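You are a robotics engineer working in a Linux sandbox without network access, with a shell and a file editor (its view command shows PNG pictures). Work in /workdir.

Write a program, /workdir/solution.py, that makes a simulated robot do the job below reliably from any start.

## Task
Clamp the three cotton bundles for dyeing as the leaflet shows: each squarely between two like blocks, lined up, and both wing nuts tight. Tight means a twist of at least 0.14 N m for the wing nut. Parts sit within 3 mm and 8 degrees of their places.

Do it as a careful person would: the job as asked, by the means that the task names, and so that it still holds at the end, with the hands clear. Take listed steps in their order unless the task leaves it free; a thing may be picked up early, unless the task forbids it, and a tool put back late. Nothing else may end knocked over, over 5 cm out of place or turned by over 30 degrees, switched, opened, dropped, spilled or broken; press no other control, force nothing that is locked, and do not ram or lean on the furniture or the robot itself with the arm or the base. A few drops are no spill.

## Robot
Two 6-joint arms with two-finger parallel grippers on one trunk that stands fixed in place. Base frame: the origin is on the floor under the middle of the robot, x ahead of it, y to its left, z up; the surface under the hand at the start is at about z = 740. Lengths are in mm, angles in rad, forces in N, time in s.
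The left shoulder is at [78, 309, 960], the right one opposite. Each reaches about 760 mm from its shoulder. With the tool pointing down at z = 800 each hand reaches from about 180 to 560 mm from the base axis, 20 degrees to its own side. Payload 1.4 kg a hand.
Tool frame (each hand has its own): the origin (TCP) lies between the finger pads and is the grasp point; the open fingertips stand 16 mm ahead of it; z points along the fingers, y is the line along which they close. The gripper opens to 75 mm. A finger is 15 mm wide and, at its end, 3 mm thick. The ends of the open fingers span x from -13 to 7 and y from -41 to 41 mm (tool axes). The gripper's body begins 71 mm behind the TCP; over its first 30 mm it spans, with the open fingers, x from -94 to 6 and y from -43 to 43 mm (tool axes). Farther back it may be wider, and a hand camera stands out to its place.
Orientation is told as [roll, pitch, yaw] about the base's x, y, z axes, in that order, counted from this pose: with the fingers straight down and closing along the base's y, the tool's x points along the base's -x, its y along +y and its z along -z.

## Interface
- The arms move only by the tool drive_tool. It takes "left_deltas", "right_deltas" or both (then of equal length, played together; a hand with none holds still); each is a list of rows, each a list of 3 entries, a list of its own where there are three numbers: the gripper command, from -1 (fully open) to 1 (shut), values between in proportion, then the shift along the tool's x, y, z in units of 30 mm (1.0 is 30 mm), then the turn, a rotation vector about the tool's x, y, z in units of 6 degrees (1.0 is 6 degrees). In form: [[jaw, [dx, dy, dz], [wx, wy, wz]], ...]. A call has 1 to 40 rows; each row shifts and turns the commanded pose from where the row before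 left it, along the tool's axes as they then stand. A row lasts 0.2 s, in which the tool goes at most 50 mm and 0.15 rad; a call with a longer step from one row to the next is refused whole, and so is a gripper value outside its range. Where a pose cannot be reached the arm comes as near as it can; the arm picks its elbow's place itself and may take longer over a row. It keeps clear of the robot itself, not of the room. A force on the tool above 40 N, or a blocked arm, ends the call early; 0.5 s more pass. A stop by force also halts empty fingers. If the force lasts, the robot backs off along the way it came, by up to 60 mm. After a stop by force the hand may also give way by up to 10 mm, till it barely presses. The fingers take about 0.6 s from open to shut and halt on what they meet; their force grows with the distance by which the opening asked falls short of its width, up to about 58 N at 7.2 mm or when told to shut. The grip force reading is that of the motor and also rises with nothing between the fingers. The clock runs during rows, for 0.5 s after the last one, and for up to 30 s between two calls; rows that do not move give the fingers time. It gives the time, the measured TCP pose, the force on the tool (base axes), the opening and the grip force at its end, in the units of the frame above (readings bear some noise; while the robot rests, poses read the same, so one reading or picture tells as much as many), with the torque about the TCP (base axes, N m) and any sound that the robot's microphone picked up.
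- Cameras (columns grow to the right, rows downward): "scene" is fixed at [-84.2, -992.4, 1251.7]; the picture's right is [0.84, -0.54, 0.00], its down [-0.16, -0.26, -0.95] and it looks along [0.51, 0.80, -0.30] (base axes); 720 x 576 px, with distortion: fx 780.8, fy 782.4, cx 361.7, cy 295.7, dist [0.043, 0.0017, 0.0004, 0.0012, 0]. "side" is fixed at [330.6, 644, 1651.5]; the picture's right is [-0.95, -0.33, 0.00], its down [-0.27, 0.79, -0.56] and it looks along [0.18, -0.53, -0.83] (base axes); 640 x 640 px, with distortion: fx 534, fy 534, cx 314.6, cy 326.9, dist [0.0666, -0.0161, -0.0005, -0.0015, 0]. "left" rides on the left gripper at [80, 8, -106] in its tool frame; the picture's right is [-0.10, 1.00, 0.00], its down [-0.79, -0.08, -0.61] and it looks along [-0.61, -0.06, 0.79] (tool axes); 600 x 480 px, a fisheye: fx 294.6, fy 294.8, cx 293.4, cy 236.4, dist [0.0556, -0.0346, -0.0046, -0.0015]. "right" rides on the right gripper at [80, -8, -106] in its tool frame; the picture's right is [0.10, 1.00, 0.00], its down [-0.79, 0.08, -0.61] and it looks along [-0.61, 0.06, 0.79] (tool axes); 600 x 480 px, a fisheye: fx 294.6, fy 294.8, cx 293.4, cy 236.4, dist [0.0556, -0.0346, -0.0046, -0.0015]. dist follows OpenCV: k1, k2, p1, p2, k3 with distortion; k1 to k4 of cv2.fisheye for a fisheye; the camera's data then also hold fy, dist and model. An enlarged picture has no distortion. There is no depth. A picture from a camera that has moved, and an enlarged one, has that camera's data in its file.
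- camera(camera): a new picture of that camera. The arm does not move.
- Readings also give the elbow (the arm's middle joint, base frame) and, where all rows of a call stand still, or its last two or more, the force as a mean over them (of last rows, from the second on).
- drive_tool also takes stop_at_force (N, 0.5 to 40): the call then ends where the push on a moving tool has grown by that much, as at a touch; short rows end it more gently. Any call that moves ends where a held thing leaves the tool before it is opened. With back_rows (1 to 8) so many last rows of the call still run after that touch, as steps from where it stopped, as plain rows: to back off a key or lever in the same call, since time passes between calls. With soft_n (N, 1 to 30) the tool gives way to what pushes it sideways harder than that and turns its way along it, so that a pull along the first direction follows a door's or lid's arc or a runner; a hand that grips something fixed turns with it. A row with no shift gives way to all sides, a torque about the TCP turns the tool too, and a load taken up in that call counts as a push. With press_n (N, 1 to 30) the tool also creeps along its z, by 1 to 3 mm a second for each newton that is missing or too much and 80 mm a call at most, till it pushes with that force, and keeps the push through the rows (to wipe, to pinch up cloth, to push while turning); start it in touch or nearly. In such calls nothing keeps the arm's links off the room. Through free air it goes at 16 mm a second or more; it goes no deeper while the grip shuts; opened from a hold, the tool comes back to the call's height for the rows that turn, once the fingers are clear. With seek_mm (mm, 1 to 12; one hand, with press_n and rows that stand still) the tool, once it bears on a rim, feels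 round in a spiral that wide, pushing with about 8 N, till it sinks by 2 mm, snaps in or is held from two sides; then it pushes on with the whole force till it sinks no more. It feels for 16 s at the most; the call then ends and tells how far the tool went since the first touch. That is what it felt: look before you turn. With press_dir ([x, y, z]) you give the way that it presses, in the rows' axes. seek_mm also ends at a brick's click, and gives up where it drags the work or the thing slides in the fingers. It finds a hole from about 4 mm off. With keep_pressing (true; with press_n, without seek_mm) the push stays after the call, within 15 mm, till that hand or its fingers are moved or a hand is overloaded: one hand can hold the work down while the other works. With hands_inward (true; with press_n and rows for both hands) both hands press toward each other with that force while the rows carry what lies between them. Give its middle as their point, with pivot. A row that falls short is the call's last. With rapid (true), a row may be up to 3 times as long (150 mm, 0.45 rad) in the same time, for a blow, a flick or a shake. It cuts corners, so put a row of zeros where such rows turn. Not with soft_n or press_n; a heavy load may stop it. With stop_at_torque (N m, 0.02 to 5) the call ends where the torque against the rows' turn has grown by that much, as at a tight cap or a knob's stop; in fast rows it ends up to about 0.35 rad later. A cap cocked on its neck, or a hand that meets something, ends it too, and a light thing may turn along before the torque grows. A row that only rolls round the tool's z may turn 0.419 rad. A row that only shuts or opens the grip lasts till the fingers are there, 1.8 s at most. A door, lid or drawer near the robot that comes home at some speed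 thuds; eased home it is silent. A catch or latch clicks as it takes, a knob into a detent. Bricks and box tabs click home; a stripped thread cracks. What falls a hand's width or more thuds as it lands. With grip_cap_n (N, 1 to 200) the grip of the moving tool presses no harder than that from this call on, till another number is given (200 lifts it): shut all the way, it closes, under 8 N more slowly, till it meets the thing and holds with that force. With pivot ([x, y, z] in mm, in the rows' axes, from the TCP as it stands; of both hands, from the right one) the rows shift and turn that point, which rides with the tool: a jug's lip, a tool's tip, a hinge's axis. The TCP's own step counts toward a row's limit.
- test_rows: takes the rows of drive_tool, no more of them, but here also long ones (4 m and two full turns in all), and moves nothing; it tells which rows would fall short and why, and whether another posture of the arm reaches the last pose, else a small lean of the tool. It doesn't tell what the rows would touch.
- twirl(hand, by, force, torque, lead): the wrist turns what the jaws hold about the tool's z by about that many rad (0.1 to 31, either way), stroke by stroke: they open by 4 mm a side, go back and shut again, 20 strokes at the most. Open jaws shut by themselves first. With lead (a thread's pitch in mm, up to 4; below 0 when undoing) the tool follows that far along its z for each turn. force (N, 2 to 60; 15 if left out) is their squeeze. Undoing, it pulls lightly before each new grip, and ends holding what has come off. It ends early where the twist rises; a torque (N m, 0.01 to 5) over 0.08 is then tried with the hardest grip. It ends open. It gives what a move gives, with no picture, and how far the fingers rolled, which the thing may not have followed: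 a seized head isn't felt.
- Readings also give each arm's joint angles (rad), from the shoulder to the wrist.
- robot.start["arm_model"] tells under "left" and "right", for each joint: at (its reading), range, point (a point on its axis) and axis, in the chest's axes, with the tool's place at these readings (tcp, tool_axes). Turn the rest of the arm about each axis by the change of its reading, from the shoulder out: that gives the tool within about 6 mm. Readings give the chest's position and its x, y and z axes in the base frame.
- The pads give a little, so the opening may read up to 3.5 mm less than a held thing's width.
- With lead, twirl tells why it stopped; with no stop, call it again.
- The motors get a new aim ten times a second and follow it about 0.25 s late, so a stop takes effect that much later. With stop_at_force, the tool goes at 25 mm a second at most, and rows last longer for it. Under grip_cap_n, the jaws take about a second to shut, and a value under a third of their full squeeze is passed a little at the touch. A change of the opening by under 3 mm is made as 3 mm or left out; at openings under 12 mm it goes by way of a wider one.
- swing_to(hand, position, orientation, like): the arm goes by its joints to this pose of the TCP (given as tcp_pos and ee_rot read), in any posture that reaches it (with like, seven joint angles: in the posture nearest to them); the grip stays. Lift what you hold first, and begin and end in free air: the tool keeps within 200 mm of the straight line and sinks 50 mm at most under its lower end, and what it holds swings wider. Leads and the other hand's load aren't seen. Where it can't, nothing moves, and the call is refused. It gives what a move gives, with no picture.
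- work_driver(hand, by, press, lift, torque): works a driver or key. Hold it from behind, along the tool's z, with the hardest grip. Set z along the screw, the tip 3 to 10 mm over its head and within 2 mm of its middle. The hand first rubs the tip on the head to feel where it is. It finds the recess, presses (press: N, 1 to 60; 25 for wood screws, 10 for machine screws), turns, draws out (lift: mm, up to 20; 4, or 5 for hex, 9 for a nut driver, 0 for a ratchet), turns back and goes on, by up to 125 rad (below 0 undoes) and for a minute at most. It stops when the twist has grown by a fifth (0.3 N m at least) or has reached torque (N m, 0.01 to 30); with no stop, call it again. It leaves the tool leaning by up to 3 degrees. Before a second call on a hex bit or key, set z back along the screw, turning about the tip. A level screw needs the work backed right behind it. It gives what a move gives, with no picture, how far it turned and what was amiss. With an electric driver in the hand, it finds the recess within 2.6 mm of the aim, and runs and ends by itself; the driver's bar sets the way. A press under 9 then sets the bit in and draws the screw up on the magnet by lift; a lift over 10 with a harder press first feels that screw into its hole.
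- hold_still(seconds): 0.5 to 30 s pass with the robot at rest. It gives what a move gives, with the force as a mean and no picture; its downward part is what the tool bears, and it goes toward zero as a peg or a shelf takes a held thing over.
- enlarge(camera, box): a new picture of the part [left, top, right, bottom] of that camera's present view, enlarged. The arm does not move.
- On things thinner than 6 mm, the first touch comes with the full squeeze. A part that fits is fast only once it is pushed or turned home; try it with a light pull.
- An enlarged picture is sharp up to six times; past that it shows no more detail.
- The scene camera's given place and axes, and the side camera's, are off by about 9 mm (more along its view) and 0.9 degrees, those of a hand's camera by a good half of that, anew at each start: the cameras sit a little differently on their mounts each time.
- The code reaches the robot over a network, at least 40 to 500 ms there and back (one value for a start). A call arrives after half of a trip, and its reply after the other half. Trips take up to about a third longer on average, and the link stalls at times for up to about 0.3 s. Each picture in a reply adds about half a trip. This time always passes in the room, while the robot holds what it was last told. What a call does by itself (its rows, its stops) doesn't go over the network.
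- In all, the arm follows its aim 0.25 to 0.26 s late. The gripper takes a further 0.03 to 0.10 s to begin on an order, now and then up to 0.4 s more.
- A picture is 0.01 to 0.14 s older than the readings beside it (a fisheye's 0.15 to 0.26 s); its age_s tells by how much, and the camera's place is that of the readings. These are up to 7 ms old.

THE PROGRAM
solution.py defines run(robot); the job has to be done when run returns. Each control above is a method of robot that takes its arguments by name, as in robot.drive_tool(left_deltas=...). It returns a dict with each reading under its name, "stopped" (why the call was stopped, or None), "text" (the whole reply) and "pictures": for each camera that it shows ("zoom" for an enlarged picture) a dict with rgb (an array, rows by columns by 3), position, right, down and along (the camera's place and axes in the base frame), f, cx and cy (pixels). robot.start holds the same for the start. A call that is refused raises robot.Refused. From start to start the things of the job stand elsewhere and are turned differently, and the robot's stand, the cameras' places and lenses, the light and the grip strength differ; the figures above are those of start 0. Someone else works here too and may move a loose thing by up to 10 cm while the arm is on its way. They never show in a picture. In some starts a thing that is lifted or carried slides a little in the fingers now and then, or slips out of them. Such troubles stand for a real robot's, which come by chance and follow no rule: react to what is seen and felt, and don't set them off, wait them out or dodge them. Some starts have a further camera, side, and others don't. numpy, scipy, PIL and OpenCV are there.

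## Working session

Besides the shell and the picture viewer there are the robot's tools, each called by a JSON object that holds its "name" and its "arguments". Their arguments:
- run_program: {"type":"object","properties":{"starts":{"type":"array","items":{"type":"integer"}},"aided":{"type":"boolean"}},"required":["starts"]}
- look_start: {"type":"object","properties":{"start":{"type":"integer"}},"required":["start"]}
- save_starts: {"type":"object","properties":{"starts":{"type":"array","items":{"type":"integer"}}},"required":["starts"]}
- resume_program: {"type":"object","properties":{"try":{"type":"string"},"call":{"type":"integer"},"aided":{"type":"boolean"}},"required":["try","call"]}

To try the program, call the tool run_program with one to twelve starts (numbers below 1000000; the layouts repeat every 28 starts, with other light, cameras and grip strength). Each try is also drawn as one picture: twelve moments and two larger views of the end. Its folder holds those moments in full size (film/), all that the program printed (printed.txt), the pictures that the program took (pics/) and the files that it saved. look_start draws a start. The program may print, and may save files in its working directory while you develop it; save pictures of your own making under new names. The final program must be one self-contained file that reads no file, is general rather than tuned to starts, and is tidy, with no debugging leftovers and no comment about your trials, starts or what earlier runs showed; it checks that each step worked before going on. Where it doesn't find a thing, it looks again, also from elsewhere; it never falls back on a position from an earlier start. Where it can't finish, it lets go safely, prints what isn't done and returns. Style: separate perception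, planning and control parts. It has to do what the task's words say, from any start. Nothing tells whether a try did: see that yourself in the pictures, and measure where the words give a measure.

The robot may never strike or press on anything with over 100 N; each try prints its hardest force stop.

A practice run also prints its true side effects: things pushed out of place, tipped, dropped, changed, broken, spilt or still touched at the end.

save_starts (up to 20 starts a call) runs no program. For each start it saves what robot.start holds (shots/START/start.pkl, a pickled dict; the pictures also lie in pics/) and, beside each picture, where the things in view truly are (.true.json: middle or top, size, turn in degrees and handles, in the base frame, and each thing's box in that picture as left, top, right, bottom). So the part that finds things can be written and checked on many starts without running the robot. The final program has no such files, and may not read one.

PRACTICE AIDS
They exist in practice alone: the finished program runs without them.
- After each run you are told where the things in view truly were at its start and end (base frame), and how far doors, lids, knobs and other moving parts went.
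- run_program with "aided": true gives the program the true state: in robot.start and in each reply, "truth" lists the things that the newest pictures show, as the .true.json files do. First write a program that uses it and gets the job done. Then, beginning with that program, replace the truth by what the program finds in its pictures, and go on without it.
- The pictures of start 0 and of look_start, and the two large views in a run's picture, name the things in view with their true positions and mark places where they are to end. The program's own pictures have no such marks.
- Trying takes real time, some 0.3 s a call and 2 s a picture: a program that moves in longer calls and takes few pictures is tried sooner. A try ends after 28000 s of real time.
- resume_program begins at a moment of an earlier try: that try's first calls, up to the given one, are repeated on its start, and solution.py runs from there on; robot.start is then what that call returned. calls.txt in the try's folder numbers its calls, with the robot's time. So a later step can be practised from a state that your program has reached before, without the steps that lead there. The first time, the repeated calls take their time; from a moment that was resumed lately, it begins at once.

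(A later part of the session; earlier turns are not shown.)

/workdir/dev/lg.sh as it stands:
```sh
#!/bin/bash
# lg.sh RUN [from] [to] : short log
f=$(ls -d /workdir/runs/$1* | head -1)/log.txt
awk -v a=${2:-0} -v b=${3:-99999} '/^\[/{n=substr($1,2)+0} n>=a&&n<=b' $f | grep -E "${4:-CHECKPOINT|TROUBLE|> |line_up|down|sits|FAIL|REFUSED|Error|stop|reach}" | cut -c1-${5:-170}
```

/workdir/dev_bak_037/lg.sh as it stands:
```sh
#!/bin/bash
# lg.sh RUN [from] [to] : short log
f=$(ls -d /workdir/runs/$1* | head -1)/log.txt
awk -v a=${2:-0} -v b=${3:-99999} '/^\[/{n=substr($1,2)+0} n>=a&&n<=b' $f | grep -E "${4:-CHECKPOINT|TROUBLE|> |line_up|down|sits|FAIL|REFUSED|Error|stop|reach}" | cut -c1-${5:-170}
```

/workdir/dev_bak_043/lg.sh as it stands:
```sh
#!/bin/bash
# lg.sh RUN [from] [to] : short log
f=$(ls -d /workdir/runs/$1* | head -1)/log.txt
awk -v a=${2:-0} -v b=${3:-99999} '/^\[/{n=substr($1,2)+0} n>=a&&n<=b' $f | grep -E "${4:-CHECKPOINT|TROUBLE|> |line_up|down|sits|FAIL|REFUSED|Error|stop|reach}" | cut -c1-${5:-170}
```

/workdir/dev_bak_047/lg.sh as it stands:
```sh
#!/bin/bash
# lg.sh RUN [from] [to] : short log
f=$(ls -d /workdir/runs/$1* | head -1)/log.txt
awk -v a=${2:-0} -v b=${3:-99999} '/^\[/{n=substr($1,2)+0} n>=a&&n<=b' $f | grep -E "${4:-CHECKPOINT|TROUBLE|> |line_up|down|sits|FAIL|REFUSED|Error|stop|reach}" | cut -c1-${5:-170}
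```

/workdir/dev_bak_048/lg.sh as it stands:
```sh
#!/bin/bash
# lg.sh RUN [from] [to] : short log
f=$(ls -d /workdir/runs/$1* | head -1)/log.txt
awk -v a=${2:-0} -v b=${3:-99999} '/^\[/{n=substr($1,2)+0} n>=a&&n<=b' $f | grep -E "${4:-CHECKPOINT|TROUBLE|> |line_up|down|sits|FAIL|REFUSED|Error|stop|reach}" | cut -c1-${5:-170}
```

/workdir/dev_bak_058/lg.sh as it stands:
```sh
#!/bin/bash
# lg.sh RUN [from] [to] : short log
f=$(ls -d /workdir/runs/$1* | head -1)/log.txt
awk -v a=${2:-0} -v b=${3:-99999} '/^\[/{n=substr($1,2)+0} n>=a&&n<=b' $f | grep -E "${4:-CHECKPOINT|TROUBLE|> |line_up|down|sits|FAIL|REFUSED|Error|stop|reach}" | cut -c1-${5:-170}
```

{"name": "run_program", "arguments": {"starts": [140,137,131,150,158,169,171,174,152,153,154,157], "aided": true}}

```text
start 140: the program ran to its end; ended at 1555 s after 762 calls; force stops 0; side effects: none; picture: runs/059_start140/film.png
truly, at the start (base frame, mm): dye clamp base middle [471.0, 164.0, 784.0], turned 112.0 degrees; round resist block middle [446.0, 381.0, 748.0], turned -107.0 degrees; round resist block middle [591.0, 423.0, 748.0], turned -81.0 degrees; folded cotton bundle middle [555.0, -46.0, 750.0], turned -11.0 degrees; square resist block middle [373.0, 444.0, 748.0], turned -38.0 degrees; square resist block middle [584.0, 513.0, 748.0], turned -95.0 degrees; folded cotton bundle middle [499.0, -128.0, 750.0], turned -88.0 degrees; triangle resist block middle [433.0, 502.0, 748.0], turned -84.0 degrees; triangle resist block middle [624.0, 249.0, 748.0], turned -71.0 degrees; folded cotton bundle middle [565.0, -320.0, 750.0], turned -94.0 degrees; clamp bar middle [661.0, -140.0, 746.0], turned 95.0 degrees; wing nut middle [393.0, -43.0, 750.0], turned 12.0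 degrees; wing nut middle [355.0, -219.0, 750.0], turned -27.0 degrees
truly, at the end (base frame, mm): dye clamp base middle [422.0, 227.0, 784.0], turned 114.0 degrees; round resist block middle [452.0, 157.0, 760.0], turned -171.0 degrees; round resist block middle [452.0, 157.0, 796.0], turned -123.0 degrees; folded cotton bundle middle [392.0, 297.0, 778.0], turned 114.0 degrees; square resist block middle [422.0, 226.0, 760.0], turned -67.0 degrees; square resist block middle [423.0, 226.0, 796.0], turned -66.0 degrees; folded cotton bundle middle [452.0, 157.0, 778.0], turned -66.0 degrees; triangle resist block middle [400.0, 294.0, 760.0], turned -127.0 degrees; triangle resist block middle [400.0, 294.0, 796.0], turned -126.0 degrees; folded cotton bundle middle [421.0, 225.0, 778.0], turned 113.0 degrees; clamp bar middle [422.0, 226.0, 810.0], turned 113.0 degrees; wing nut middle [474.0, 108.0, 826.0], turned 139.0 degrees; wing nut middle [370.0, 346.0, 826.0], turned -99.0 degrees; centre medallion middle [455.0, -715.0, 744.0], turned -90.0 degrees; red fabric petal middle [401.0, -815.0, 746.0], turned -88.0 degrees
The three bundles are clamped and both wing nuts are tight.
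ro(-0 1|0) sq(-1 0|-1) tr(-0 -0|-1) bu(-0 1|0) bu(-1 2|-1) bu(0 -1|0) ro(-0 1|0) sq(-1 -1|0) tr(-0 -0|-0) ba(-1 0|-1) nu(0 1|826) nu(-0 -1|826)
calls 762 sim 1554.6 cpu 224 missing []

start 137: the program ran to its end; ended at 1535 s after 771 calls; force stops 0; side effects: none; picture: runs/059_start137/film.png
truly, at the start (base frame, mm): dye clamp base middle [517.0, 87.0, 784.0], turned -79.0 degrees; round resist block middle [412.0, 212.0, 748.0], turned -105.0 degrees; round resist block middle [446.0, 316.0, 748.0], turned -87.0 degrees; folded cotton bundle middle [614.0, -128.0, 750.0], turned -133.0 degrees; square resist block middle [502.0, 389.0, 748.0], turned -83.0 degrees; square resist block middle [683.0, 500.0, 748.0], turned -127.0 degrees; folded cotton bundle middle [569.0, -223.0, 750.0], turned -75.0 degrees; triangle resist block middle [506.0, 469.0, 748.0], turned -66.0 degrees; triangle resist block middle [536.0, 313.0, 748.0], turned -67.0 degrees; folded cotton bundle middle [677.0, -254.0, 750.0], turned -52.0 degrees; clamp bar middle [650.0, 165.0, 746.0], turned -90.0 degrees; wing nut middle [436.0, -149.0, 750.0], turned -103.0 degrees; wing nut middle [393.0, -262.0, 750.0], turned -52.0 degrees
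truly, at the end (base frame, mm): dye clamp base middle [429.0, 139.0, 784.0], turned -99.0 degrees; round resist block middle [441.0, 213.0, 760.0], turned 174.0 degrees; round resist block middle [441.0, 213.0, 796.0], turned -126.0 degrees; folded cotton bundle middle [429.0, 139.0, 778.0], turned -9.0 degrees; square resist block middle [428.0, 139.0, 760.0], turned -99.0 degrees; square resist block middle [428.0, 138.0, 796.0], turned 171.0 degrees; folded cotton bundle middle [441.0, 214.0, 778.0], turned -10.0 degrees; triangle resist block middle [409.0, 60.0, 760.0], turned 141.0 degrees; triangle resist block middle [419.0, 63.0, 796.0], turned -99.0 degrees; folded cotton bundle middle [416.0, 65.0, 778.0], turned -8.0 degrees; clamp bar middle [429.0, 139.0, 810.0], turned -99.0 degrees; wing nut middle [408.0, 10.0, 826.0], turned -47.0 degrees; wing nut middle [450.0, 267.0, 826.0], turned -79.0 degrees; centre medallion middle [505.0, -765.0, 744.0], turned -90.0 degrees
The three bundles are clamped and both wing nuts are tight.
ro(1 0|0) sq(0 -1|0) tr(-0 -0|0) bu(0 0|-1) bu(0 0|0) bu(-1 -1|1) ro(1 0|0) sq(1 -1|0) tr(1 -0|0) ba(0 0|0) nu(0 1|826) nu(1 -1|826)
calls 771 sim 1534.6 cpu 221 missing []

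start 131: the program ran to its end; ended at 1516 s after 769 calls; force stops 0; side effects: none; picture: runs/059_start131/film.png
truly, at the start (base frame, mm): dye clamp base middle [456.0, 139.0, 784.0], turned 54.0 degrees; round resist block middle [375.0, 326.0, 748.0], turned -115.0 degrees; round resist block middle [537.0, 459.0, 748.0], turned -126.0 degrees; folded cotton bundle middle [539.0, -82.0, 750.0], turned -112.0 degrees; square resist block middle [348.0, 395.0, 748.0], turned -99.0 degrees; square resist block middle [582.0, 529.0, 748.0], turned -134.0 degrees; folded cotton bundle middle [546.0, -184.0, 750.0], turned -70.0 degrees; triangle resist block middle [339.0, 492.0, 748.0], turned -72.0 degrees; triangle resist block middle [526.0, 370.0, 748.0], turned -94.0 degrees; folded cotton bundle middle [508.0, -317.0, 750.0], turned -85.0 degrees; clamp bar middle [639.0, -1.0, 746.0], turned 98.0 degrees; wing nut middle [374.0, -138.0, 750.0], turned -110.0 degrees; wing nut middle [454.0, -123.0, 750.0], turned 173.0 degrees
truly, at the end (base frame, mm): dye clamp base middle [449.0, 136.0, 784.0], turned 46.0 degrees; round resist block middle [398.0, 81.0, 796.0], turned -155.0 degrees; round resist block middle [397.0, 81.0, 760.0], turned -119.0 degrees; folded cotton bundle middle [501.0, 191.0, 778.0], turned -44.0 degrees; square resist block middle [449.0, 136.0, 760.0], turned -134.0 degrees; square resist block middle [450.0, 135.0, 796.0], turned 136.0 degrees; folded cotton bundle middle [397.0, 81.0, 778.0], turned -43.0 degrees; triangle resist block middle [510.0, 190.0, 760.0], turned -74.0 degrees; triangle resist block middle [511.0, 190.0, 796.0], turned -73.0 degrees; folded cotton bundle middle [449.0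, 136.0, 778.0], turned -44.0 degrees; clamp bar middle [450.0, 136.0, 810.0], turned 47.0 degrees; wing nut middle [360.0, 42.0, 826.0], turned -23.0 degrees; wing nut middle [539.0, 229.0, 826.0], turned 120.0 degrees; centre medallion middle [405.0, -715.0, 744.0], turned -90.0 degrees; red fabric petal middle [351.0, -815.0, 746.0], turned -88.0 degrees
The three bundles are clamped and both wing nuts are tight.
ro(0 -1|0) sq(0 0|0) tr(-0 1|0) bu(0 -1|1) bu(0 0|0) bu(-0 1|0) ro(1 -2|0) sq(-0 -1|0) tr(0 -0|1) ba(1 -1|1) nu(1 -1|826) nu(-1 -0|826)
calls 769 sim 1516.0 cpu 230 missing []

start 150: the program ran to its end; ended at 1448 s after 706 calls; force stops 0; side effects: none; picture: runs/059_start150/film.png
truly, at the start (base frame, mm): dye clamp base middle [456.0, 288.0, 784.0], turned 136.0 degrees; round resist block middle [439.0, 466.0, 748.0], turned 171.0 degrees; round resist block middle [632.0, 566.0, 748.0], turned -55.0 degrees; folded cotton bundle middle [513.0, 8.0, 750.0], turned -91.0 degrees; square resist block middle [434.0, 554.0, 748.0], turned -80.0 degrees; square resist block middle [566.0, 652.0, 748.0], turned -119.0 degrees; folded cotton bundle middle [601.0, -49.0, 750.0], turned -118.0 degrees; triangle resist block middle [522.0, 540.0, 748.0], turned -85.0 degrees; triangle resist block middle [547.0, 462.0, 748.0], turned -94.0 degrees; folded cotton bundle middle [420.0, -217.0, 750.0], turned 93.0 degrees; clamp bar middle [662.0, 233.0, 746.0], turned -91.0 degrees; wing nut middle [384.0, 70.0, 750.0], turned 154.0 degrees; wing nut middle [420.0, -79.0, 750.0], turned -73.0 degrees
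truly, at the end (base frame, mm): dye clamp base middle [448.0, 307.0, 784.0], turned 123.0 degrees; round resist block middle [489.0, 243.0, 760.0], turned 110.0 degrees; round resist block middle [488.0, 242.0, 796.0], turned -97.0 degrees; folded cotton bundle middle [489.0, 243.0, 778.0], turned -146.0 degrees; square resist block middle [448.0, 306.0, 760.0], turned -57.0 degrees; square resist block middle [449.0, 306.0, 796.0], turned -147.0 degrees; folded cotton bundle middle [405.0, 371.0, 778.0], turned -146.0 degrees; triangle resist block middle [414.0, 369.0, 760.0], turned -117.0 degrees; triangle resist block middle [414.0, 369.0, 796.0], turned -117.0 degrees; folded cotton bundle middle [448.0, 306.0, 778.0], turned -147.0 degrees; clamp bar middle [448.0, 306.0, 810.0], turned 123.0 degrees; wing nut middle [377.0, 416.0, 826.0], turned -53.0 degrees; wing nut middle [519.0, 198.0, 826.0], turned -102.0 degrees; centre medallion middle [455.0, -615.0, 744.0], turned -90.0 degrees; red fabric petal middle [401.0, -715.0, 746.0], turned -88.0 degrees; blue fabric petal middle [506.0, -716.0, 746.0], turned -79.0 degrees
The three bundles are clamped and both wing nuts are tight.
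ro(-0 0|-0) sq(-1 1|0) tr(-0 2|-0) bu(-0 0|1) bu(-1 1|0) bu(1 1|1) ro(-0 2|-0) sq(-1 -0|0) tr(-0 2|-0) ba(-1 1|0) nu(-0 -0|826) nu(0 0|826)
calls 706 sim 1448.1 cpu 217 missing []

start 158: the program ran to its end; ended at 801 s after 398 calls; force stops 2, the hardest at 73 N; side effects: none; picture: runs/059_start158/film.png
truly, at the start (base frame, mm): dye clamp base middle [512.0, 139.0, 784.0], turned -71.0 degrees; round resist block middle [419.0, 327.0, 748.0], turned -88.0 degrees; round resist block middle [493.0, 372.0, 748.0], turned -147.0 degrees; folded cotton bundle middle [577.0, -90.0, 750.0], turned -164.0 degrees; square resist block middle [418.0, 420.0, 748.0], turned -54.0 degrees; square resist block middle [525.0, 453.0, 748.0], turned -18.0 degrees; folded cotton bundle middle [572.0, -182.0, 750.0], turned 84.0 degrees; triangle resist block middle [473.0, 573.0, 748.0], turned -51.0 degrees; triangle resist block middle [563.0, 373.0, 748.0], turned -76.0 degrees; folded cotton bundle middle [508.0, -279.0, 750.0], turned -99.0 degrees; clamp bar middle [638.0, 291.0, 746.0], turned 87.0 degrees; wing nut middle [484.0, -88.0, 750.0], turned -130.0 degrees; wing nut middle [432.0, -200.0, 750.0], turned -77.0 degrees
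truly, at the end (base frame, mm): dye clamp base middle [446.0, 174.0, 784.0], turned -101.0 degrees; round resist block middle [461.0, 248.0, 796.0], turned -81.0 degrees; round resist block middle [460.0, 249.0, 760.0], turned 99.0 degrees; folded cotton bundle middle [445.0, 174.0, 778.0], turned -101.0 degrees; square resist block middle [446.0, 173.0, 760.0], turned -102.0 degrees; square resist block middle [445.0, 173.0, 796.0], turned -11.0 degrees; folded cotton bundle middle [430.0, 100.0, 778.0], turned 169.0 degrees; triangle resist block middle [423.0, 96.0, 760.0], turned 139.0 degrees; triangle resist block middle [425.0, 106.0, 796.0], turned 19.0 degrees; folded cotton bundle middle [461.0, 247.0, 778.0], turned 169.0 degrees; clamp bar middle [536.0, 154.0, 746.0], turned -94.0 degrees; wing nut middle [484.0, -88.0, 750.0], turned -130.0 degrees; wing nut middle [432.0, -200.0, 750.0], turned -77.0 degrees; centre medallion middle [505.0, -715.0, 744.0], turned -90.0 degrees
Stopped: stopped in row 32 (left hand): the held thing left the tool; the commanded pose is now the measured one.
Not done: the bar is not in place; the wing nut by the round blocks is not in place; the wing nut by the triangle blocks is not in place; the wing nut by the round blocks is not tight; the wing nut by the triangle blocks is not tight.
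ro(-0 -1|-0) sq(1 0|-1) tr(-0 -1|0) bu(1 1|0) bu(0 -1|0) bu(-0 -2|0) ro(0 1|0) sq(1 -1|0) tr(0 -1|0)
calls 398 sim 801.2 cpu 181 missing ['bar']

start 169: the program ran to its end; ended at 1748 s after 799 calls; force stops 0; side effects: none; picture: runs/059_start169/film.png
truly, at the start (base frame, mm): dye clamp base middle [596.0, -214.0, 784.0], turned -74.0 degrees; round resist block middle [405.0, 373.0, 748.0], turned -85.0 degrees; round resist block middle [464.0, 436.0, 748.0], turned -112.0 degrees; folded cotton bundle middle [456.0, -95.0, 750.0], turned -14.0 degrees; square resist block middle [317.0, 445.0, 748.0], turned -75.0 degrees; square resist block middle [479.0, 568.0, 748.0], turned 135.0 degrees; folded cotton bundle middle [441.0, -198.0, 750.0], turned -99.0 degrees; triangle resist block middle [329.0, 545.0, 748.0], turned -87.0 degrees; triangle resist block middle [352.0, 297.0, 748.0], turned -97.0 degrees; folded cotton bundle middle [402.0, -313.0, 750.0], turned -114.0 degrees; clamp bar middle [585.0, 261.0, 746.0], turned 90.0 degrees; wing nut middle [297.0, -98.0, 750.0], turned -144.0 degrees; wing nut middle [358.0, -92.0, 750.0], turned -89.0 degrees
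truly, at the end (base frame, mm): dye clamp base middle [464.0, -157.0, 784.0], turned -80.0 degrees; round resist block middle [450.0, -82.0, 760.0], turned -180.0 degrees; round resist block middle [450.0, -82.0, 796.0], turned 103.0 degrees; folded cotton bundle middle [477.0, -232.0, 778.0], turned -80.0 degrees; square resist block middle [464.0, -157.0, 760.0], turned 100.0 degrees; square resist block middle [464.0, -157.0, 796.0], turned -80.0 degrees; folded cotton bundle middle [450.0, -83.0, 778.0], turned 10.0 degrees; triangle resist block middle [479.0, -231.0, 796.0], turned -80.0 degrees; triangle resist block middle [469.0, -228.0, 760.0], turned 40.0 degrees; folded cotton bundle middle [463.0, -156.0, 778.0], turned -80.0 degrees; clamp bar middle [464.0, -157.0, 810.0], turned -80.0 degrees; wing nut middle [441.0, -29.0, 826.0], turned -165.0 degrees; wing nut middle [486.0, -285.0, 826.0], turned -68.0 degrees; centre medallion middle [405.0, -715.0, 744.0], turned -90.0 degrees; red fabric petal middle [351.0, -815.0, 746.0], turned -88.0 degrees
The three bundles are clamped and both wing nuts are tight.
ro(-0 -1|-0) sq(-0 0|0) tr(0 -0|0) bu(1 -1|0) bu(-1 -1|0) bu(0 -0|0) ro(-0 -1|0) sq(-0 0|0) tr(-1 -0|0) ba(-0 0|0) nu(-0 -0|826) nu(-0 -1|826)
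calls 799 sim 1747.4 cpu 212 missing []

start 171: the program ran to its end; ended at 1339 s after 694 calls; force stops 0; side effects: none; picture: runs/059_start171/film.png
truly, at the start (base frame, mm): dye clamp base middle [483.0, 265.0, 784.0], turned 120.0 degrees; round resist block middle [430.0, 481.0, 748.0], turned -86.0 degrees; round resist block middle [520.0, 542.0, 748.0], turned -115.0 degrees; folded cotton bundle middle [557.0, 15.0, 750.0], turned -104.0 degrees; square resist block middle [456.0, 571.0, 748.0], turned -98.0 degrees; square resist block middle [526.0, 675.0, 748.0], turned -146.0 degrees; folded cotton bundle middle [591.0, -83.0, 750.0], turned 104.0 degrees; triangle resist block middle [387.0, 614.0, 748.0], turned -104.0 degrees; triangle resist block middle [508.0, 474.0, 748.0], turned -66.0 degrees; folded cotton bundle middle [548.0, -223.0, 750.0], turned -66.0 degrees; clamp bar middle [688.0, 353.0, 746.0], turned -107.0 degrees; wing nut middle [519.0, -59.0, 750.0], turned 75.0 degrees; wing nut middle [470.0, 38.0, 750.0], turned 20.0 degrees
truly, at the end (base frame, mm): dye clamp base middle [448.0, 261.0, 784.0], turned 102.0 degrees; round resist block middle [463.0, 187.0, 796.0], turned -101.0 degrees; round resist block middle [463.0, 186.0, 760.0], turned 140.0 degrees; folded cotton bundle middle [464.0, 187.0, 778.0], turned -168.0 degrees; square resist block middle [447.0, 260.0, 760.0], turned -78.0 degrees; square resist block middle [447.0, 260.0, 796.0], turned -169.0 degrees; folded cotton bundle middle [430.0, 336.0, 778.0], turned 12.0 degrees; triangle resist block middle [438.0, 331.0, 796.0], turned -138.0 degrees; triangle resist block middle [440.0, 331.0, 760.0], turned -139.0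 degrees; folded cotton bundle middle [448.0, 261.0, 778.0], turned -79.0 degrees; clamp bar middle [448.0, 261.0, 810.0], turned 102.0 degrees; wing nut middle [422.0, 388.0, 826.0], turned 106.0 degrees; wing nut middle [474.0, 133.0, 826.0], turned 154.0 degrees; centre medallion middle [455.0, -615.0, 744.0], turned -90.0 degrees; red fabric petal middle [401.0, -715.0, 746.0], turned -88.0 degrees; blue fabric petal middle [506.0, -716.0, 746.0], turned -79.0 degrees
The three bundles are clamped and both wing nuts are tight.
ro(-0 1|-0) sq(-1 1|0) tr(-0 0|-1) bu(0 -0|0) bu(-0 0|-1) bu(1 2|0) ro(0 1|0) sq(-1 1|-1) tr(-0 2|-0) ba(-0 0|0) nu(-1 1|826) nu(-0 -1|826)
calls 694 sim 1339.0 cpu 196 missing []

start 174: the program ran to its end; ended at 1277 s after 687 calls; force stops 0; side effects: none; picture: runs/059_start174/film.png
truly, at the start (base frame, mm): dye clamp base middle [486.0, 227.0, 784.0], turned 79.0 degrees; round resist block middle [303.0, 360.0, 748.0], turned -53.0 degrees; round resist block middle [366.0, 436.0, 748.0], turned -92.0 degrees; folded cotton bundle middle [336.0, 2.0, 750.0], turned -107.0 degrees; square resist block middle [452.0, 499.0, 748.0], turned -50.0 degrees; square resist block middle [544.0, 612.0, 748.0], turned -80.0 degrees; folded cotton bundle middle [559.0, -117.0, 750.0], turned -111.0 degrees; triangle resist block middle [321.0, 546.0, 748.0], turned -53.0 degrees; triangle resist block middle [446.0, 425.0, 748.0], turned -85.0 degrees; folded cotton bundle middle [520.0, -247.0, 750.0], turned -68.0 degrees; clamp bar middle [618.0, 165.0, 746.0], turned 99.0 degrees; wing nut middle [346.0, -82.0, 750.0], turned -138.0 degrees; wing nut middle [388.0, -159.0, 750.0], turned -77.0 degrees
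truly, at the end (base frame, mm): dye clamp base middle [474.0, 232.0, 784.0], turned 69.0 degrees; round resist block middle [448.0, 160.0, 796.0], turned -76.0 degrees; round resist block middle [447.0, 161.0, 760.0], turned -64.0 degrees; folded cotton bundle middle [447.0, 161.0, 778.0], turned 159.0 degrees; square resist block middle [474.0, 232.0, 760.0], turned -111.0 degrees; square resist block middle [474.0, 232.0, 796.0], turned -111.0 degrees; folded cotton bundle middle [501.0, 303.0, 778.0], turned -21.0 degrees; triangle resist block middle [511.0, 304.0, 796.0], turned -51.0 degrees; triangle resist block middle [510.0, 304.0, 760.0], turned -51.0 degrees; folded cotton bundle middle [473.0, 232.0, 778.0], turned 68.0 degrees; clamp bar middle [474.0, 232.0, 810.0], turned 69.0 degrees; wing nut middle [428.0, 110.0, 826.0], turned -62.0 degrees; wing nut middle [521.0, 353.0, 826.0], turned -92.0 degrees; centre medallion middle [405.0, -665.0, 744.0], turned -90.0 degrees; red fabric petal middle [351.0, -765.0, 746.0], turned -88.0 degrees; blue fabric petal middle [456.0, -766.0, 746.0], turned -79.0 degrees
The three bundles are clamped and both wing nuts are tight.
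ro(0 -0|0) sq(0 0|0) tr(-1 -1|0) bu(0 -0|0) bu(-0 1|-1) bu(-0 0|0) ro(-1 -2|0) sq(0 0|0) tr(-1 -2|0) ba(0 0|0) nu(-0 -1|826) nu(-0 -1|826)
calls 687 sim 1276.5 cpu 199 missing []

start 152: the program ran to its end; ended at 1429 s after 728 calls; force stops 0; side effects: none; picture: runs/059_start152/film.png
truly, at the start (base frame, mm): dye clamp base middle [563.0, 129.0, 784.0], turned 87.0 degrees; round resist block middle [259.0, 314.0, 748.0], turned -4.0 degrees; round resist block middle [340.0, 320.0, 748.0], turned -132.0 degrees; folded cotton bundle middle [549.0, -119.0, 750.0], turned 25.0 degrees; square resist block middle [402.0, 387.0, 748.0], turned -92.0 degrees; square resist block middle [499.0, 467.0, 748.0], turned -94.0 degrees; folded cotton bundle middle [406.0, -173.0, 750.0], turned -115.0 degrees; triangle resist block middle [343.0, 473.0, 748.0], turned -63.0 degrees; triangle resist block middle [480.0, 328.0, 748.0], turned -100.0 degrees; folded cotton bundle middle [308.0, -356.0, 750.0], turned 87.0 degrees; clamp bar middle [321.0, 126.0, 746.0], turned 100.0 degrees; wing nut middle [393.0, -96.0, 750.0], turned -96.0 degrees; wing nut middle [278.0, -186.0, 750.0], turned -69.0 degrees
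truly, at the end (base frame, mm): dye clamp base middle [435.0, 272.0, 784.0], turned 57.0 degrees; round resist block middle [393.0, 208.0, 796.0], turned -80.0 degrees; round resist block middle [393.0, 208.0, 760.0], turned -94.0 degrees; folded cotton bundle middle [476.0, 335.0, 778.0], turned -123.0 degrees; square resist block middle [434.0, 272.0, 760.0], turned -124.0 degrees; square resist block middle [434.0, 271.0, 796.0], turned -123.0 degrees; folded cotton bundle middle [434.0, 272.0, 778.0], turned -123.0 degrees; triangle resist block middle [485.0, 336.0, 796.0], turned -63.0 degrees; triangle resist block middle [485.0, 335.0, 760.0], turned -63.0 degrees; folded cotton bundle middle [393.0, 209.0, 778.0], turned -33.0 degrees; clamp bar middle [435.0, 272.0, 810.0], turned -123.0 degrees; wing nut middle [364.0, 163.0, 826.0], turned -43.0 degrees; wing nut middle [506.0, 380.0, 826.0], turned -47.0 degrees; centre medallion middle [355.0, -765.0, 744.0], turned -90.0 degrees
The three bundles are clamped and both wing nuts are tight.
ro(-1 0|-0) sq(-1 1|-1) tr(-1 -0|-0) bu(0 1|0) bu(-1 1|0) bu(-1 -0|0) ro(-1 0|-0) sq(-1 0|0) tr(-1 0|-0) ba(0 -0|0) nu(-0 0|826) nu(-1 -1|826)
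calls 728 sim 1428.3 cpu 209 missing []

start 153: the program ran to its end; ended at 1441 s after 737 calls; force stops 0; side effects: none; picture: runs/059_start153/film.png
truly, at the start (base frame, mm): dye clamp base middle [375.0, 284.0, 784.0], turned -44.0 degrees; round resist block middle [272.0, 473.0, 748.0], turned -65.0 degrees; round resist block middle [503.0, 486.0, 748.0], turned -96.0 degrees; folded cotton bundle middle [485.0, 108.0, 750.0], turned -81.0 degrees; square resist block middle [252.0, 574.0, 748.0], turned -6.0 degrees; square resist block middle [459.0, 661.0, 748.0], turned 91.0 degrees; folded cotton bundle middle [519.0, -19.0, 750.0], turned -88.0 degrees; triangle resist block middle [266.0, 639.0, 748.0], turned -74.0 degrees; triangle resist block middle [418.0, 520.0, 748.0], turned -104.0 degrees; folded cotton bundle middle [342.0, -165.0, 750.0], turned -61.0 degrees; clamp bar middle [572.0, 227.0, 746.0], turned -92.0 degrees; wing nut middle [331.0, 40.0, 750.0], turned 57.0 degrees; wing nut middle [392.0, -4.0, 750.0], turned -91.0 degrees
truly, at the end (base frame, mm): dye clamp base middle [391.0, 308.0, 784.0], turned -62.0 degrees; round resist block middle [355.0, 374.0, 796.0], turned -128.0 degrees; round resist block middle [355.0, 375.0, 760.0], turned -171.0 degrees; folded cotton bundle middle [356.0, 375.0, 778.0], turned -153.0 degrees; square resist block middle [391.0, 307.0, 760.0], turned -62.0 degrees; square resist block middle [391.0, 307.0, 796.0], turned 118.0 degrees; folded cotton bundle middle [426.0, 240.0, 778.0], turned -152.0 degrees; triangle resist block middle [423.0, 233.0, 760.0], turned 178.0 degrees; triangle resist block middle [424.0, 231.0, 796.0], turned 178.0 degrees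; folded cotton bundle middle [390.0, 307.0, 778.0], turned 28.0 degrees; clamp bar middle [391.0, 307.0, 810.0], turned 118.0 degrees; wing nut middle [331.0, 423.0, 826.0], turned 154.0 degrees; wing nut middle [451.0, 193.0, 826.0], turned -26.0 degrees; centre medallion middle [355.0, -565.0, 744.0], turned -90.0 degrees; red fabric petal middle [301.0, -665.0, 746.0], turned -88.0 degrees; blue fabric petal middle [406.0, -666.0, 746.0], turned -79.0 degrees
The three bundles are clamped and both wing nuts are tight.
ro(-0 -0|-0) sq(1 -0|0) tr(-0 0|-0) bu(0 1|-1) bu(0 -1|0) bu(0 -1|-0) ro(1 -1|-0) sq(1 -0|0) tr(2 0|-0) ba(1 -0|0) nu(0 1|826) nu(-0 -1|826)
calls 737 sim 1440.4 cpu 233 missing []

start 154: the program ran to its end; ended at 1745 s after 756 calls; force stops 0; side effects: none; picture: runs/059_start154/film.png
truly, at the start (base frame, mm): dye clamp base middle [484.0, 130.0, 784.0], turned -89.0 degrees; round resist block middle [378.0, 336.0, 748.0], turned -125.0 degrees; round resist block middle [561.0, 388.0, 748.0], turned -130.0 degrees; folded cotton bundle middle [385.0, -4.0, 750.0], turned -141.0 degrees; square resist block middle [354.0, 459.0, 748.0], turned -100.0 degrees; square resist block middle [462.0, 441.0, 748.0], turned 115.0 degrees; folded cotton bundle middle [484.0, -184.0, 750.0], turned 21.0 degrees; triangle resist block middle [350.0, 542.0, 748.0], turned -82.0 degrees; triangle resist block middle [459.0, 345.0, 748.0], turned -80.0 degrees; folded cotton bundle middle [478.0, -306.0, 750.0], turned -68.0 degrees; clamp bar middle [599.0, -47.0, 746.0], turned 86.0 degrees; wing nut middle [393.0, -134.0, 750.0], turned 46.0 degrees; wing nut middle [307.0, -91.0, 750.0], turned 179.0 degrees
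truly, at the end (base frame, mm): dye clamp base middle [441.0, 113.0, 784.0], turned -109.0 degrees; round resist block middle [465.0, 186.0, 760.0], turned 140.0 degrees; round resist block middle [465.0, 186.0, 796.0], turned 148.0 degrees; folded cotton bundle middle [465.0, 186.0, 778.0], turned 161.0 degrees; square resist block middle [442.0, 114.0, 796.0], turned -108.0 degrees; square resist block middle [442.0, 114.0, 760.0], turned 71.0 degrees; folded cotton bundle middle [442.0, 114.0, 778.0], turned 71.0 degrees; triangle resist block middle [408.0, 39.0, 760.0], turned 131.0 degrees; triangle resist block middle [419.0, 40.0, 796.0], turned -109.0 degrees; folded cotton bundle middle [416.0, 40.0, 778.0], turned -18.0 degrees; clamp bar middle [441.0, 113.0, 810.0], turned 72.0 degrees; wing nut middle [400.0, -10.0, 826.0], turned -150.0 degrees; wing nut middle [483.0, 236.0, 826.0], turned -15.0 degrees; centre medallion middle [405.0, -715.0, 744.0], turned -90.0 degrees; red fabric petal middle [351.0, -815.0, 746.0], turned -88.0 degrees
The three bundles are clamped and both wing nuts are tight.
ro(-1 -1|-0) sq(-1 1|0) tr(-1 0|-0) bu(-1 -1|0) bu(-1 1|0) bu(1 0|1) ro(-1 -1|0) sq(-1 1|1) tr(0 1|0) ba(0 -0|1) nu(0 -0|826) nu(-0 1|826)
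calls 756 sim 1744.2 cpu 248 missing []

start 157: the program ran to its end; ended at 1323 s after 678 calls; force stops 0; side effects: none; picture: runs/059_start157/film.png
truly, at the start (base frame, mm): dye clamp base middle [477.0, 258.0, 784.0], turned 129.0 degrees; round resist block middle [378.0, 462.0, 748.0], turned -80.0 degrees; round resist block middle [590.0, 552.0, 748.0], turned -119.0 degrees; folded cotton bundle middle [574.0, 12.0, 750.0], turned 7.0 degrees; square resist block middle [491.0, 569.0, 748.0], turned -90.0 degrees; square resist block middle [625.0, 613.0, 748.0], turned 81.0 degrees; folded cotton bundle middle [606.0, -117.0, 750.0], turned -83.0 degrees; triangle resist block middle [387.0, 660.0, 748.0], turned -54.0 degrees; triangle resist block middle [508.0, 457.0, 748.0], turned -74.0 degrees; folded cotton bundle middle [504.0, -215.0, 750.0], turned -67.0 degrees; clamp bar middle [664.0, 343.0, 746.0], turned -94.0 degrees; wing nut middle [400.0, 61.0, 750.0], turned -155.0 degrees; wing nut middle [343.0, -76.0, 750.0], turned -69.0 degrees
truly, at the end (base frame, mm): dye clamp base middle [432.0, 260.0, 784.0], turned 113.0 degrees; round resist block middle [462.0, 190.0, 760.0], turned 178.0 degrees; round resist block middle [463.0, 190.0, 796.0], turned 173.0 degrees; folded cotton bundle middle [402.0, 329.0, 778.0], turned -66.0 degrees; square resist block middle [432.0, 259.0, 760.0], turned -66.0 degrees; square resist block middle [433.0, 259.0, 796.0], turned 114.0 degrees; folded cotton bundle middle [432.0, 259.0, 778.0], turned -67.0 degrees; triangle resist block middle [411.0, 327.0, 796.0], turned -126.0 degrees; triangle resist block middle [411.0, 326.0, 760.0], turned -127.0 degrees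; folded cotton bundle middle [463.0, 190.0, 778.0], turned -157.0 degrees; clamp bar middle [432.0, 259.0, 810.0], turned 113.0 degrees; wing nut middle [484.0, 140.0, 826.0], turned -27.0 degrees; wing nut middle [380.0, 379.0, 826.0], turned -101.0 degrees; centre medallion middle [455.0, -615.0, 744.0], turned -90.0 degrees; red fabric petal middle [401.0, -715.0, 746.0], turned -88.0 degrees; blue fabric petal middle [506.0, -716.0, 746.0], turned -79.0 degrees
The three bundles are clamped and both wing nuts are tight.
ro(-0 -0|-0) sq(-1 0|1) tr(-2 1|-0) bu(-1 -1|0) bu(-1 0|0) bu(-1 1|1) ro(-1 -1|-0) sq(-1 -1|1) tr(-1 0|1) ba(-1 0|0) nu(-1 -1|826) nu(-0 1|826)
calls 678 sim 1322.8 cpu 198 missing []
```

```bash
cd /workdir/dev; n=$(grep "CHECKPOINT fill bar" ../runs/059_start158/log.txt | head -1 | sed 's/\[\([0-9]*\).*/\1/'); ./lg.sh 059_start158 $n 999 "CHECKPOINT|> |TROUBLE|drive_tool|bar 9" 200 | grep -v "in fill\|in bring" | cut -c1-185 | head -120
```

```text
[322 578s] CHECKPOINT fill bar
[322 578s] > bring bar9  
[322 578s] CHECKPOINT draw_in bar9  
[323 586s] drive_tool left 19  [662.6, 288.5, 817.3] F [-3.28, -0.07, -0.05] T [-0.02, 0.0, 0.0] w 62.4 0.0 
[324 586s]   measure #579 bar 9 OK sup 0.95 shown 0.61 d 174 (0.6 -8.2 -0.2|0.5 0.4 -0.4) err [ 4.9  2.9 -0.6] 0.2
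[325 588s] drive_tool left 5  [665.5, 289.0, 814.5] F [2.85, 0.36, -0.07] T [0.02, -0.01, 0.03] w 62.4 0.1 
[326 588s]   measure #580 bar 9 OK sup 0.96 shown 0.59 d 171 (2.1 -4.8 1.0|0.2 0.3 0.0) err [ 9.7  5.  -0.3] 0.2
[327 591s] drive_tool left 5  [667.0, 290.1, 818.6] F [-4.66, -0.08, 0.79] T [0.04, -0.02, 0.0] w 62.4 0.1 
[328 591s]   measure #581 bar 9 OK sup 0.94 shown 0.62 d 175 (-0.5 -1.5 0.3|0.7 0.0 -0.0) err [11.3  4.7 -0.3] 0.2
[329 596s] drive_tool left 6 {'grip_cap_n': 20} [666.1, 289.5, 816.4] F [0.59, 0.21, -0.23] T [0.04, -0.07, -0.03] w 0.0 21.2 
[330 600s] drive_tool left 13  [634.1, 258.9, 719.6] F [-5.4, 7.9, 9.7] T [-0.01, -0.12, 0.07] w 0.0 0.0 stopped in row 5 (left hand): the force on the tool passed its limit at 73 N (th
[330 600s] TROUBLE in draw_in stopped in row 5 (left hand): the force on the tool passed its limit at 73 N (the readings are from after the stop); the commanded pose is now the measured
[330 600s] > recover
[331 601s] drive_tool left 3  [629.4, 256.6, 714.6] F [9.56, 18.34, 13.35] T [0.03, 0.03, -0.06] w 14.0 0.0 stopped in row 1 (left hand): the arm was blocked (hand on something outside)
[331 601s] CHECKPOINT fill bar
[331 601s] > bring bar9  
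[331 601s] CHECKPOINT draw_in bar9  
[332 606s] drive_tool left 40  [491.7, 271.6, 849.1] F [-6.1, -0.3, -0.2] T [0.0, 0.05, -0.01] w 62.0 0.0  left hand out of reach, approached as far as the arm can: row 14 (row 14: join
[332 606s] TROUBLE in draw_in the arm did not get there
[332 606s] > recover
[332 606s] CHECKPOINT fill bar
[332 606s] > bring bar9  
[332 606s] CHECKPOINT draw_in bar9  
[333 610s] drive_tool left 16  [683.7, 294.0, 830.7] F [-5.89, 0.48, 3.95] T [0.08, 0.54, -0.09] w 61.6 0.0 
[334 610s]   measure #582 bar 9 FAIL sup 0.22 shown 0.57 d 173 (-2.1 -33.6 6.9|-0.8 -2.9 1.9) 
[334 610s] TROUBLE in draw_in the bar is not where it was
[334 610s] > recover
[335 612s] drive_tool left 4  [661.4, 292.0, 877.7] F [-3.34, -0.6, 0.01] T [-0.01, -0.03, 0.0] w 62.0 0.0 
[335 612s] TROUBLE in recover the arm did not get there
[335 612s] > recover
[336 613s] drive_tool left 3  [652.9, 291.9, 892.4] F [5.57, 0.56, 0.45] T [-0.05, 0.03, 0.01] w 62.0 0.1 
[337 613s]   adopt #587 bar 9 FAIL sup 0.92 shown 0.57 d 235 (-0.4 0.7 0.9|-0.3 1.3 -1.6) 
[338 626s] drive_tool left 30  [378.8, 162.6, 931.4] F [-0.2, 0.09, 0.12] T [0.02, 0.01, -0.01] w 74.9 0.1 
[339 626s]   adopt #603 bar 9 OK sup 0.97 shown 0.89 d 433 (1.1 -6.4 -1.1|-1.6 0.5 -1.3) err [-8.2 -7.9 -0.1] -1.7
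[341 636s] drive_tool left 17  [317.2, 431.7, 941.4] F [-0.35, -0.06, 0.85] T [0.02, 0.0, 0.02] w 74.9 0.0 
[342 640s] drive_tool right 17  [377.2, -171.1, 931.9] F [0.04, -0.1, 0.72] T [0.02, 0.0, 0.03] w 74.5 0.0 
[344 640s] CHECKPOINT fill bar
[344 640s] > bring bar9  
[344 640s] CHECKPOINT draw_in bar9  
[345 648s] drive_tool right 17  [322.3, -431.4, 941.7] F [-0.39, 0.77, 0.2] T [0.02, 0.05, 0.02] w 74.5 0.0 
[346 656s] drive_tool left 36  [659.2, 241.3, 810.0] F [1.36, -0.32, -0.02] T [0.03, 0.02, 0.01] w 62.8 0.0 
[347 656s]   measure #612 bar 9 OK sup 0.97 shown 0.56 d 178 (-14.8 -12.4 5.9|-0.5 -0.1 0.2) err [  3.8 -15.6   0.1] -2.4
[348 660s] drive_tool left 9  [669.7, 224.2, 820.7] F [-4.02, 0.79, 0.47] T [-0.01, -0.01, -0.05] w 62.8 0.0 
[349 660s]   measure #618 bar 9 OK sup 0.96 shown 0.65 d 171 (15.4 -12.4 1.4|1.0 -0.6 0.0) err [18.2 -4.7  0.3] -2.7
[350 665s] drive_tool left 9  [662.3, 242.1, 811.5] F [6.02, -0.87, -0.99] T [-0.02, 0.03, 0.01] w 62.8 0.0 
[351 665s]   measure #622 bar 9 OK sup 0.96 shown 0.65 d 172 (2.8 7.3 -0.7|0.5 0.3 -0.0) err [11.3  1.2  0.1] -2.8
[351 665s] TROUBLE in draw_in the bar has moved
[351 665s] > recover
[351 665s] CHECKPOINT fill bar
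[351 665s] > bring bar9  
[351 665s] CHECKPOINT draw_in bar9  
[352 671s] drive_tool left 34  [590.2, 250.1, 799.2] F [-4.0, 1.0, -1.4] T [-0.01, 0.02, 0.06] w 62.8 0.1 stopped in row 10 (left hand): the force on the tool passed its limit at 40 N (
[352 671s] TROUBLE in draw_in stopped in row 10 (left hand): the force on the tool passed its limit at 40 N (the readings are from after the stop); the commanded pose is now the measure
[352 671s] > recover
[352 671s] CHECKPOINT fill bar
[352 671s] > bring bar9  
[352 671s] CHECKPOINT draw_in bar9  
[353 680s] drive_tool left 30  [681.0, 258.0, 820.5] F [4.47, 0.08, -0.29] T [-0.02, 0.01, 0.02] w 62.8 0.0 
[354 680s]   measure #628 bar 9 OK sup 0.97 shown 0.52 d 165 (-3.3 6.2 0.7|0.4 0.9 -0.3) err [7.6 1.5 0.1] -2.4
[355 682s] drive_tool left 5  [673.2, 256.0, 819.2] F [2.91, 0.6, -0.6] T [0.02, -0.04, 0.0] w 62.8 0.0 
[356 682s]   measure #629 bar 9 OK sup 0.94 shown 0.56 d 166 (0.1 3.4 -0.1|0.4 0.4 -0.1) err [4.5 1.6 0.1] -2.4
[357 684s] drive_tool left 5  [670.0, 256.8, 817.8] F [1.27, -0.07, -0.17] T [0.01, -0.05, 0.03] w 62.8 0.2 
[358 684s]   measure #630 bar 9 OK sup 0.97 shown 0.55 d 166 (2.4 -0.5 1.0|0.1 0.2 0.1) err [5.1 4.  0.3] -2.3
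[358 684s] TROUBLE in draw_in the bar has moved
[358 684s] > recover
[359 687s] drive_tool left 5  [661.6, 257.3, 897.3] F [-4.59, 0.11, -0.32] T [0.03, 0.0, 0.01] w 62.8 0.0 
[360 687s]   adopt #637 bar 9 FAIL sup 0.84 shown 0.63 d 243 (-18.8 0.6 1.1|-0.7 1.4 0.0) 
[360 687s]   adopt #638 bar 9 FAIL sup 0.86 shown 0.61 d 232 (-1.9 1.7 10.0|-3.0 4.5 0.9) 
[361 700s] drive_tool left 28  [380.1, 170.6, 933.3] F [-0.77, 0.42, -0.25] T [0.0, 0.01, 0.0] w 74.9 0.1 
[362 700s]   adopt #654 bar 9 OK sup 0.97 shown 0.89 d 431 (-3.4 -4.5 2.2|-1.5 -1.1 3.1) err [ 5.4 -5.5 -0. ] -0.9
[364 700s] CHECKPOINT fill bar
[364 700s] > bring bar9  
[364 700s] CHECKPOINT draw_in bar9  
[365 715s] drive_tool left 30  [665.4, 248.0, 818.8] F [-0.87, 0.14, -0.16] T [-0.03, 0.0, 0.02] w 62.8 0.0 
[366 715s]   measure #657 bar 9 OK sup 0.93 shown 0.56 d 172 (-1.5 -9.3 1.3|0.3 0.5 0.3) err [11.1 -5.7  0. ] -0.5
[367 717s] drive_tool left 5  [666.6, 249.0, 820.1] F [-0.75, 0.27, -0.15] T [0.01, -0.01, -0.01] w 62.8 0.1 
[368 717s]   measure #658 bar 9 OK sup 0.92 shown 0.56 d 172 (-0.5 1.8 -1.7|0.9 0.1 0.0) err [ 9.6 -7.4 -0.1] -0.4
[369 723s] drive_tool left 6 {'grip_cap_n': 20} [664.8, 249.0, 817.5] F [2.02, 0.01, -0.25] T [0.0, 0.05, 0.01] w 0.0 4.3 
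[370 726s] drive_tool left 13  [623.8, 245.1, 775.4] F [5.47, 0.57, 1.91] T [0.04, 0.05, -0.02] w 0.0 3.9 
[371 728s] drive_tool left 6  [613.5, 246.7, 811.9] F [0.14, -0.06, -1.06] T [-0.01, -0.02, 0.03] w 0.0 4.1 
[372 730s] drive_tool left 6  [606.1, 246.5, 858.3] F [-0.99, 0.13, -0.72] T [-0.01, -0.05, 0.04] w 0.0 4.3 
[373 732s] drive_tool left 3  [605.8, 246.5, 858.4] F [0.02, 0.05, -0.01] T [-0.04, 0.01, -0.01] w 74.9 0.0 
[374 732s]   measure #660 bar 9 OK sup 0.94 shown 0.74 d 215 (-3.5 -43.6 7.2|-5.1 -0.5 2.3) err [ -2.  -12.9   1.3] -0.1
[374 732s] CHECKPOINT fill bar
[374 732s] > bring bar9  
[374 732s] CHECKPOINT draw_in bar9  
[375 745s] drive_tool left 34  [659.9, 234.4, 821.9] F [4.86, -0.65, -0.46] T [-0.01, 0.02, 0.01] w 63.2 0.0 
[376 745s]   measure #666 bar 9 OK sup 0.94 shown 0.66 d 174 (12.5 -0.3 -3.4|1.8 -0.7 -0.0) err [-0.  -6.   1.2] 0.1
[377 749s] drive_tool left 9  [666.6, 248.1, 821.3] F [4.55, -0.83, -0.6] T [0.0, 0.04, 0.01] w 63.2 0.1 
[378 749s]   measure #672 bar 9 OK sup 0.95 shown 0.66 d 179 (0.7 -1.1 -1.0|1.2 0.1 -0.0) err [ 0.5 -3.2  0.9] -0.0
[379 755s] drive_tool left 6 {'grip_cap_n': 20} [667.3, 247.5, 822.0] F [1.04, -0.16, -0.32] T [0.01, 0.02, -0.04] w 0.0 0.8 
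[380 759s] drive_tool left 13  [622.3, 245.5, 768.1] F [5.8, -0.84, 0.03] T [0.04, 0.01, -0.04] w 0.0 0.5 
[381 760s] drive_tool left 6  [621.4, 245.9, 815.0] F [-5.04, 0.75, -0.06] T [0.04, -0.05, -0.01] w 0.0 0.6 
[382 762s] drive_tool left 6  [607.4, 248.2, 855.1] F [2.65, -0.35, -0.11] T [0.04, 0.0, 0.01] w 0.0 1.1 
[383 764s] drive_tool left 3  [608.0, 247.1, 856.0] F [-0.14, -0.04, -0.11] T [0.0, -0.01, 0.0] w 74.9 0.0 
[384 764s]   measure #677 bar 9 OK sup 0.94 shown 0.76 d 218 (0.7 -8.6 0.2|1.3 0.1 -6.1) err [ 1.2 -5.7  1.3] -1.1
[384 764s] CHECKPOINT fill bar
[384 764s] > take bar9 left
[385 774s] drive_tool left 34  [591.3, 250.0, 814.3] F [4.06, 0.08, -0.32] T [0.0, 0.05, 0.02] w 63.2 0.0 
[386 774s]   measure #683 bar 9 OK sup 0.94 shown 0.72 d 175 (-3.7 5.0 -1.7|1.7 1.1 0.0) err [-3.4 -7.8  0.8] -0.9
[387 777s] drive_tool left 5  [590.4, 244.9, 814.8] F [-1.38, -0.19, 0.05] T [0.01, 0.01, -0.01] w 63.2 0.0 
[388 777s]   measure #687 bar 9 OK sup 0.94 shown 0.73 d 179 (0.2 0.5 -0.9|1.6 0.3 -0.0) err [-1.8 -8.7  0.8] -0.7
[389 781s] drive_tool left 6  [590.9, 245.5, 768.3] F [-2.82, 0.32, 0.39] T [-0.03, 0.03, 0.03] w 63.2 0.0 
[390 783s] drive_tool left 6 {'grip_cap_n': 55} [590.8, 246.0, 768.2] F [3.29, 0.01, 2.4] T [0.15, 0.11, -0.04] w 39.4 49.7 
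[391 784s] drive_tool left 6  [589.7, 244.5, 809.8] F [-1.14, 0.28, -1.9] T [-0.04, 0.02, 0.03] w 39.4 49.9 
[392 784s]   measure #692 bar 9 OK sup 0.99 shown 0.38 d 141 (0.0 0.0 -3.0|0.0 -0.1 0.3) onbase est (-101.2 123.7 41.5 yaw -175.4 tilt 3.2) true (-103.5 123.5 40.0 yaw -176.0 tilt 0.0) 
[393 784s] > fit_bar bar9 bar
[394 792s] drive_tool left 35  [452.6, 168.0, 882.5] F [1.6, -1.6, 0.4] T [0.0, -0.04, 0.02] w 0.0 38.5 stopped in row 32 (left hand): the held thing left the tool; the commanded pose i
[394 792s] TROUBLE in fit_bar stopped in row 32 (left hand): the held thing left the tool; the commanded pose is now the measured one
[395 793s] drive_tool left 3  [452.3, 168.1, 882.0] F [-0.2, 0.17, -0.24] T [0.01, -0.02, 0.0] w 14.0 0.1 
[396 800s] drive_tool left 28  [315.4, 431.8, 941.2] F [0.25, 0.43, 0.52] T [-0.01, 0.01, 0.0] w 14.0 0.0 
[397 801s] drive_tool right 5  [325.2, -432.0, 941.6] F [-0.01, 0.29, 0.63] T [0.0, 0.05, -0.01] w 74.5 0.1 
[397 801s] CHECKPOINT end
```

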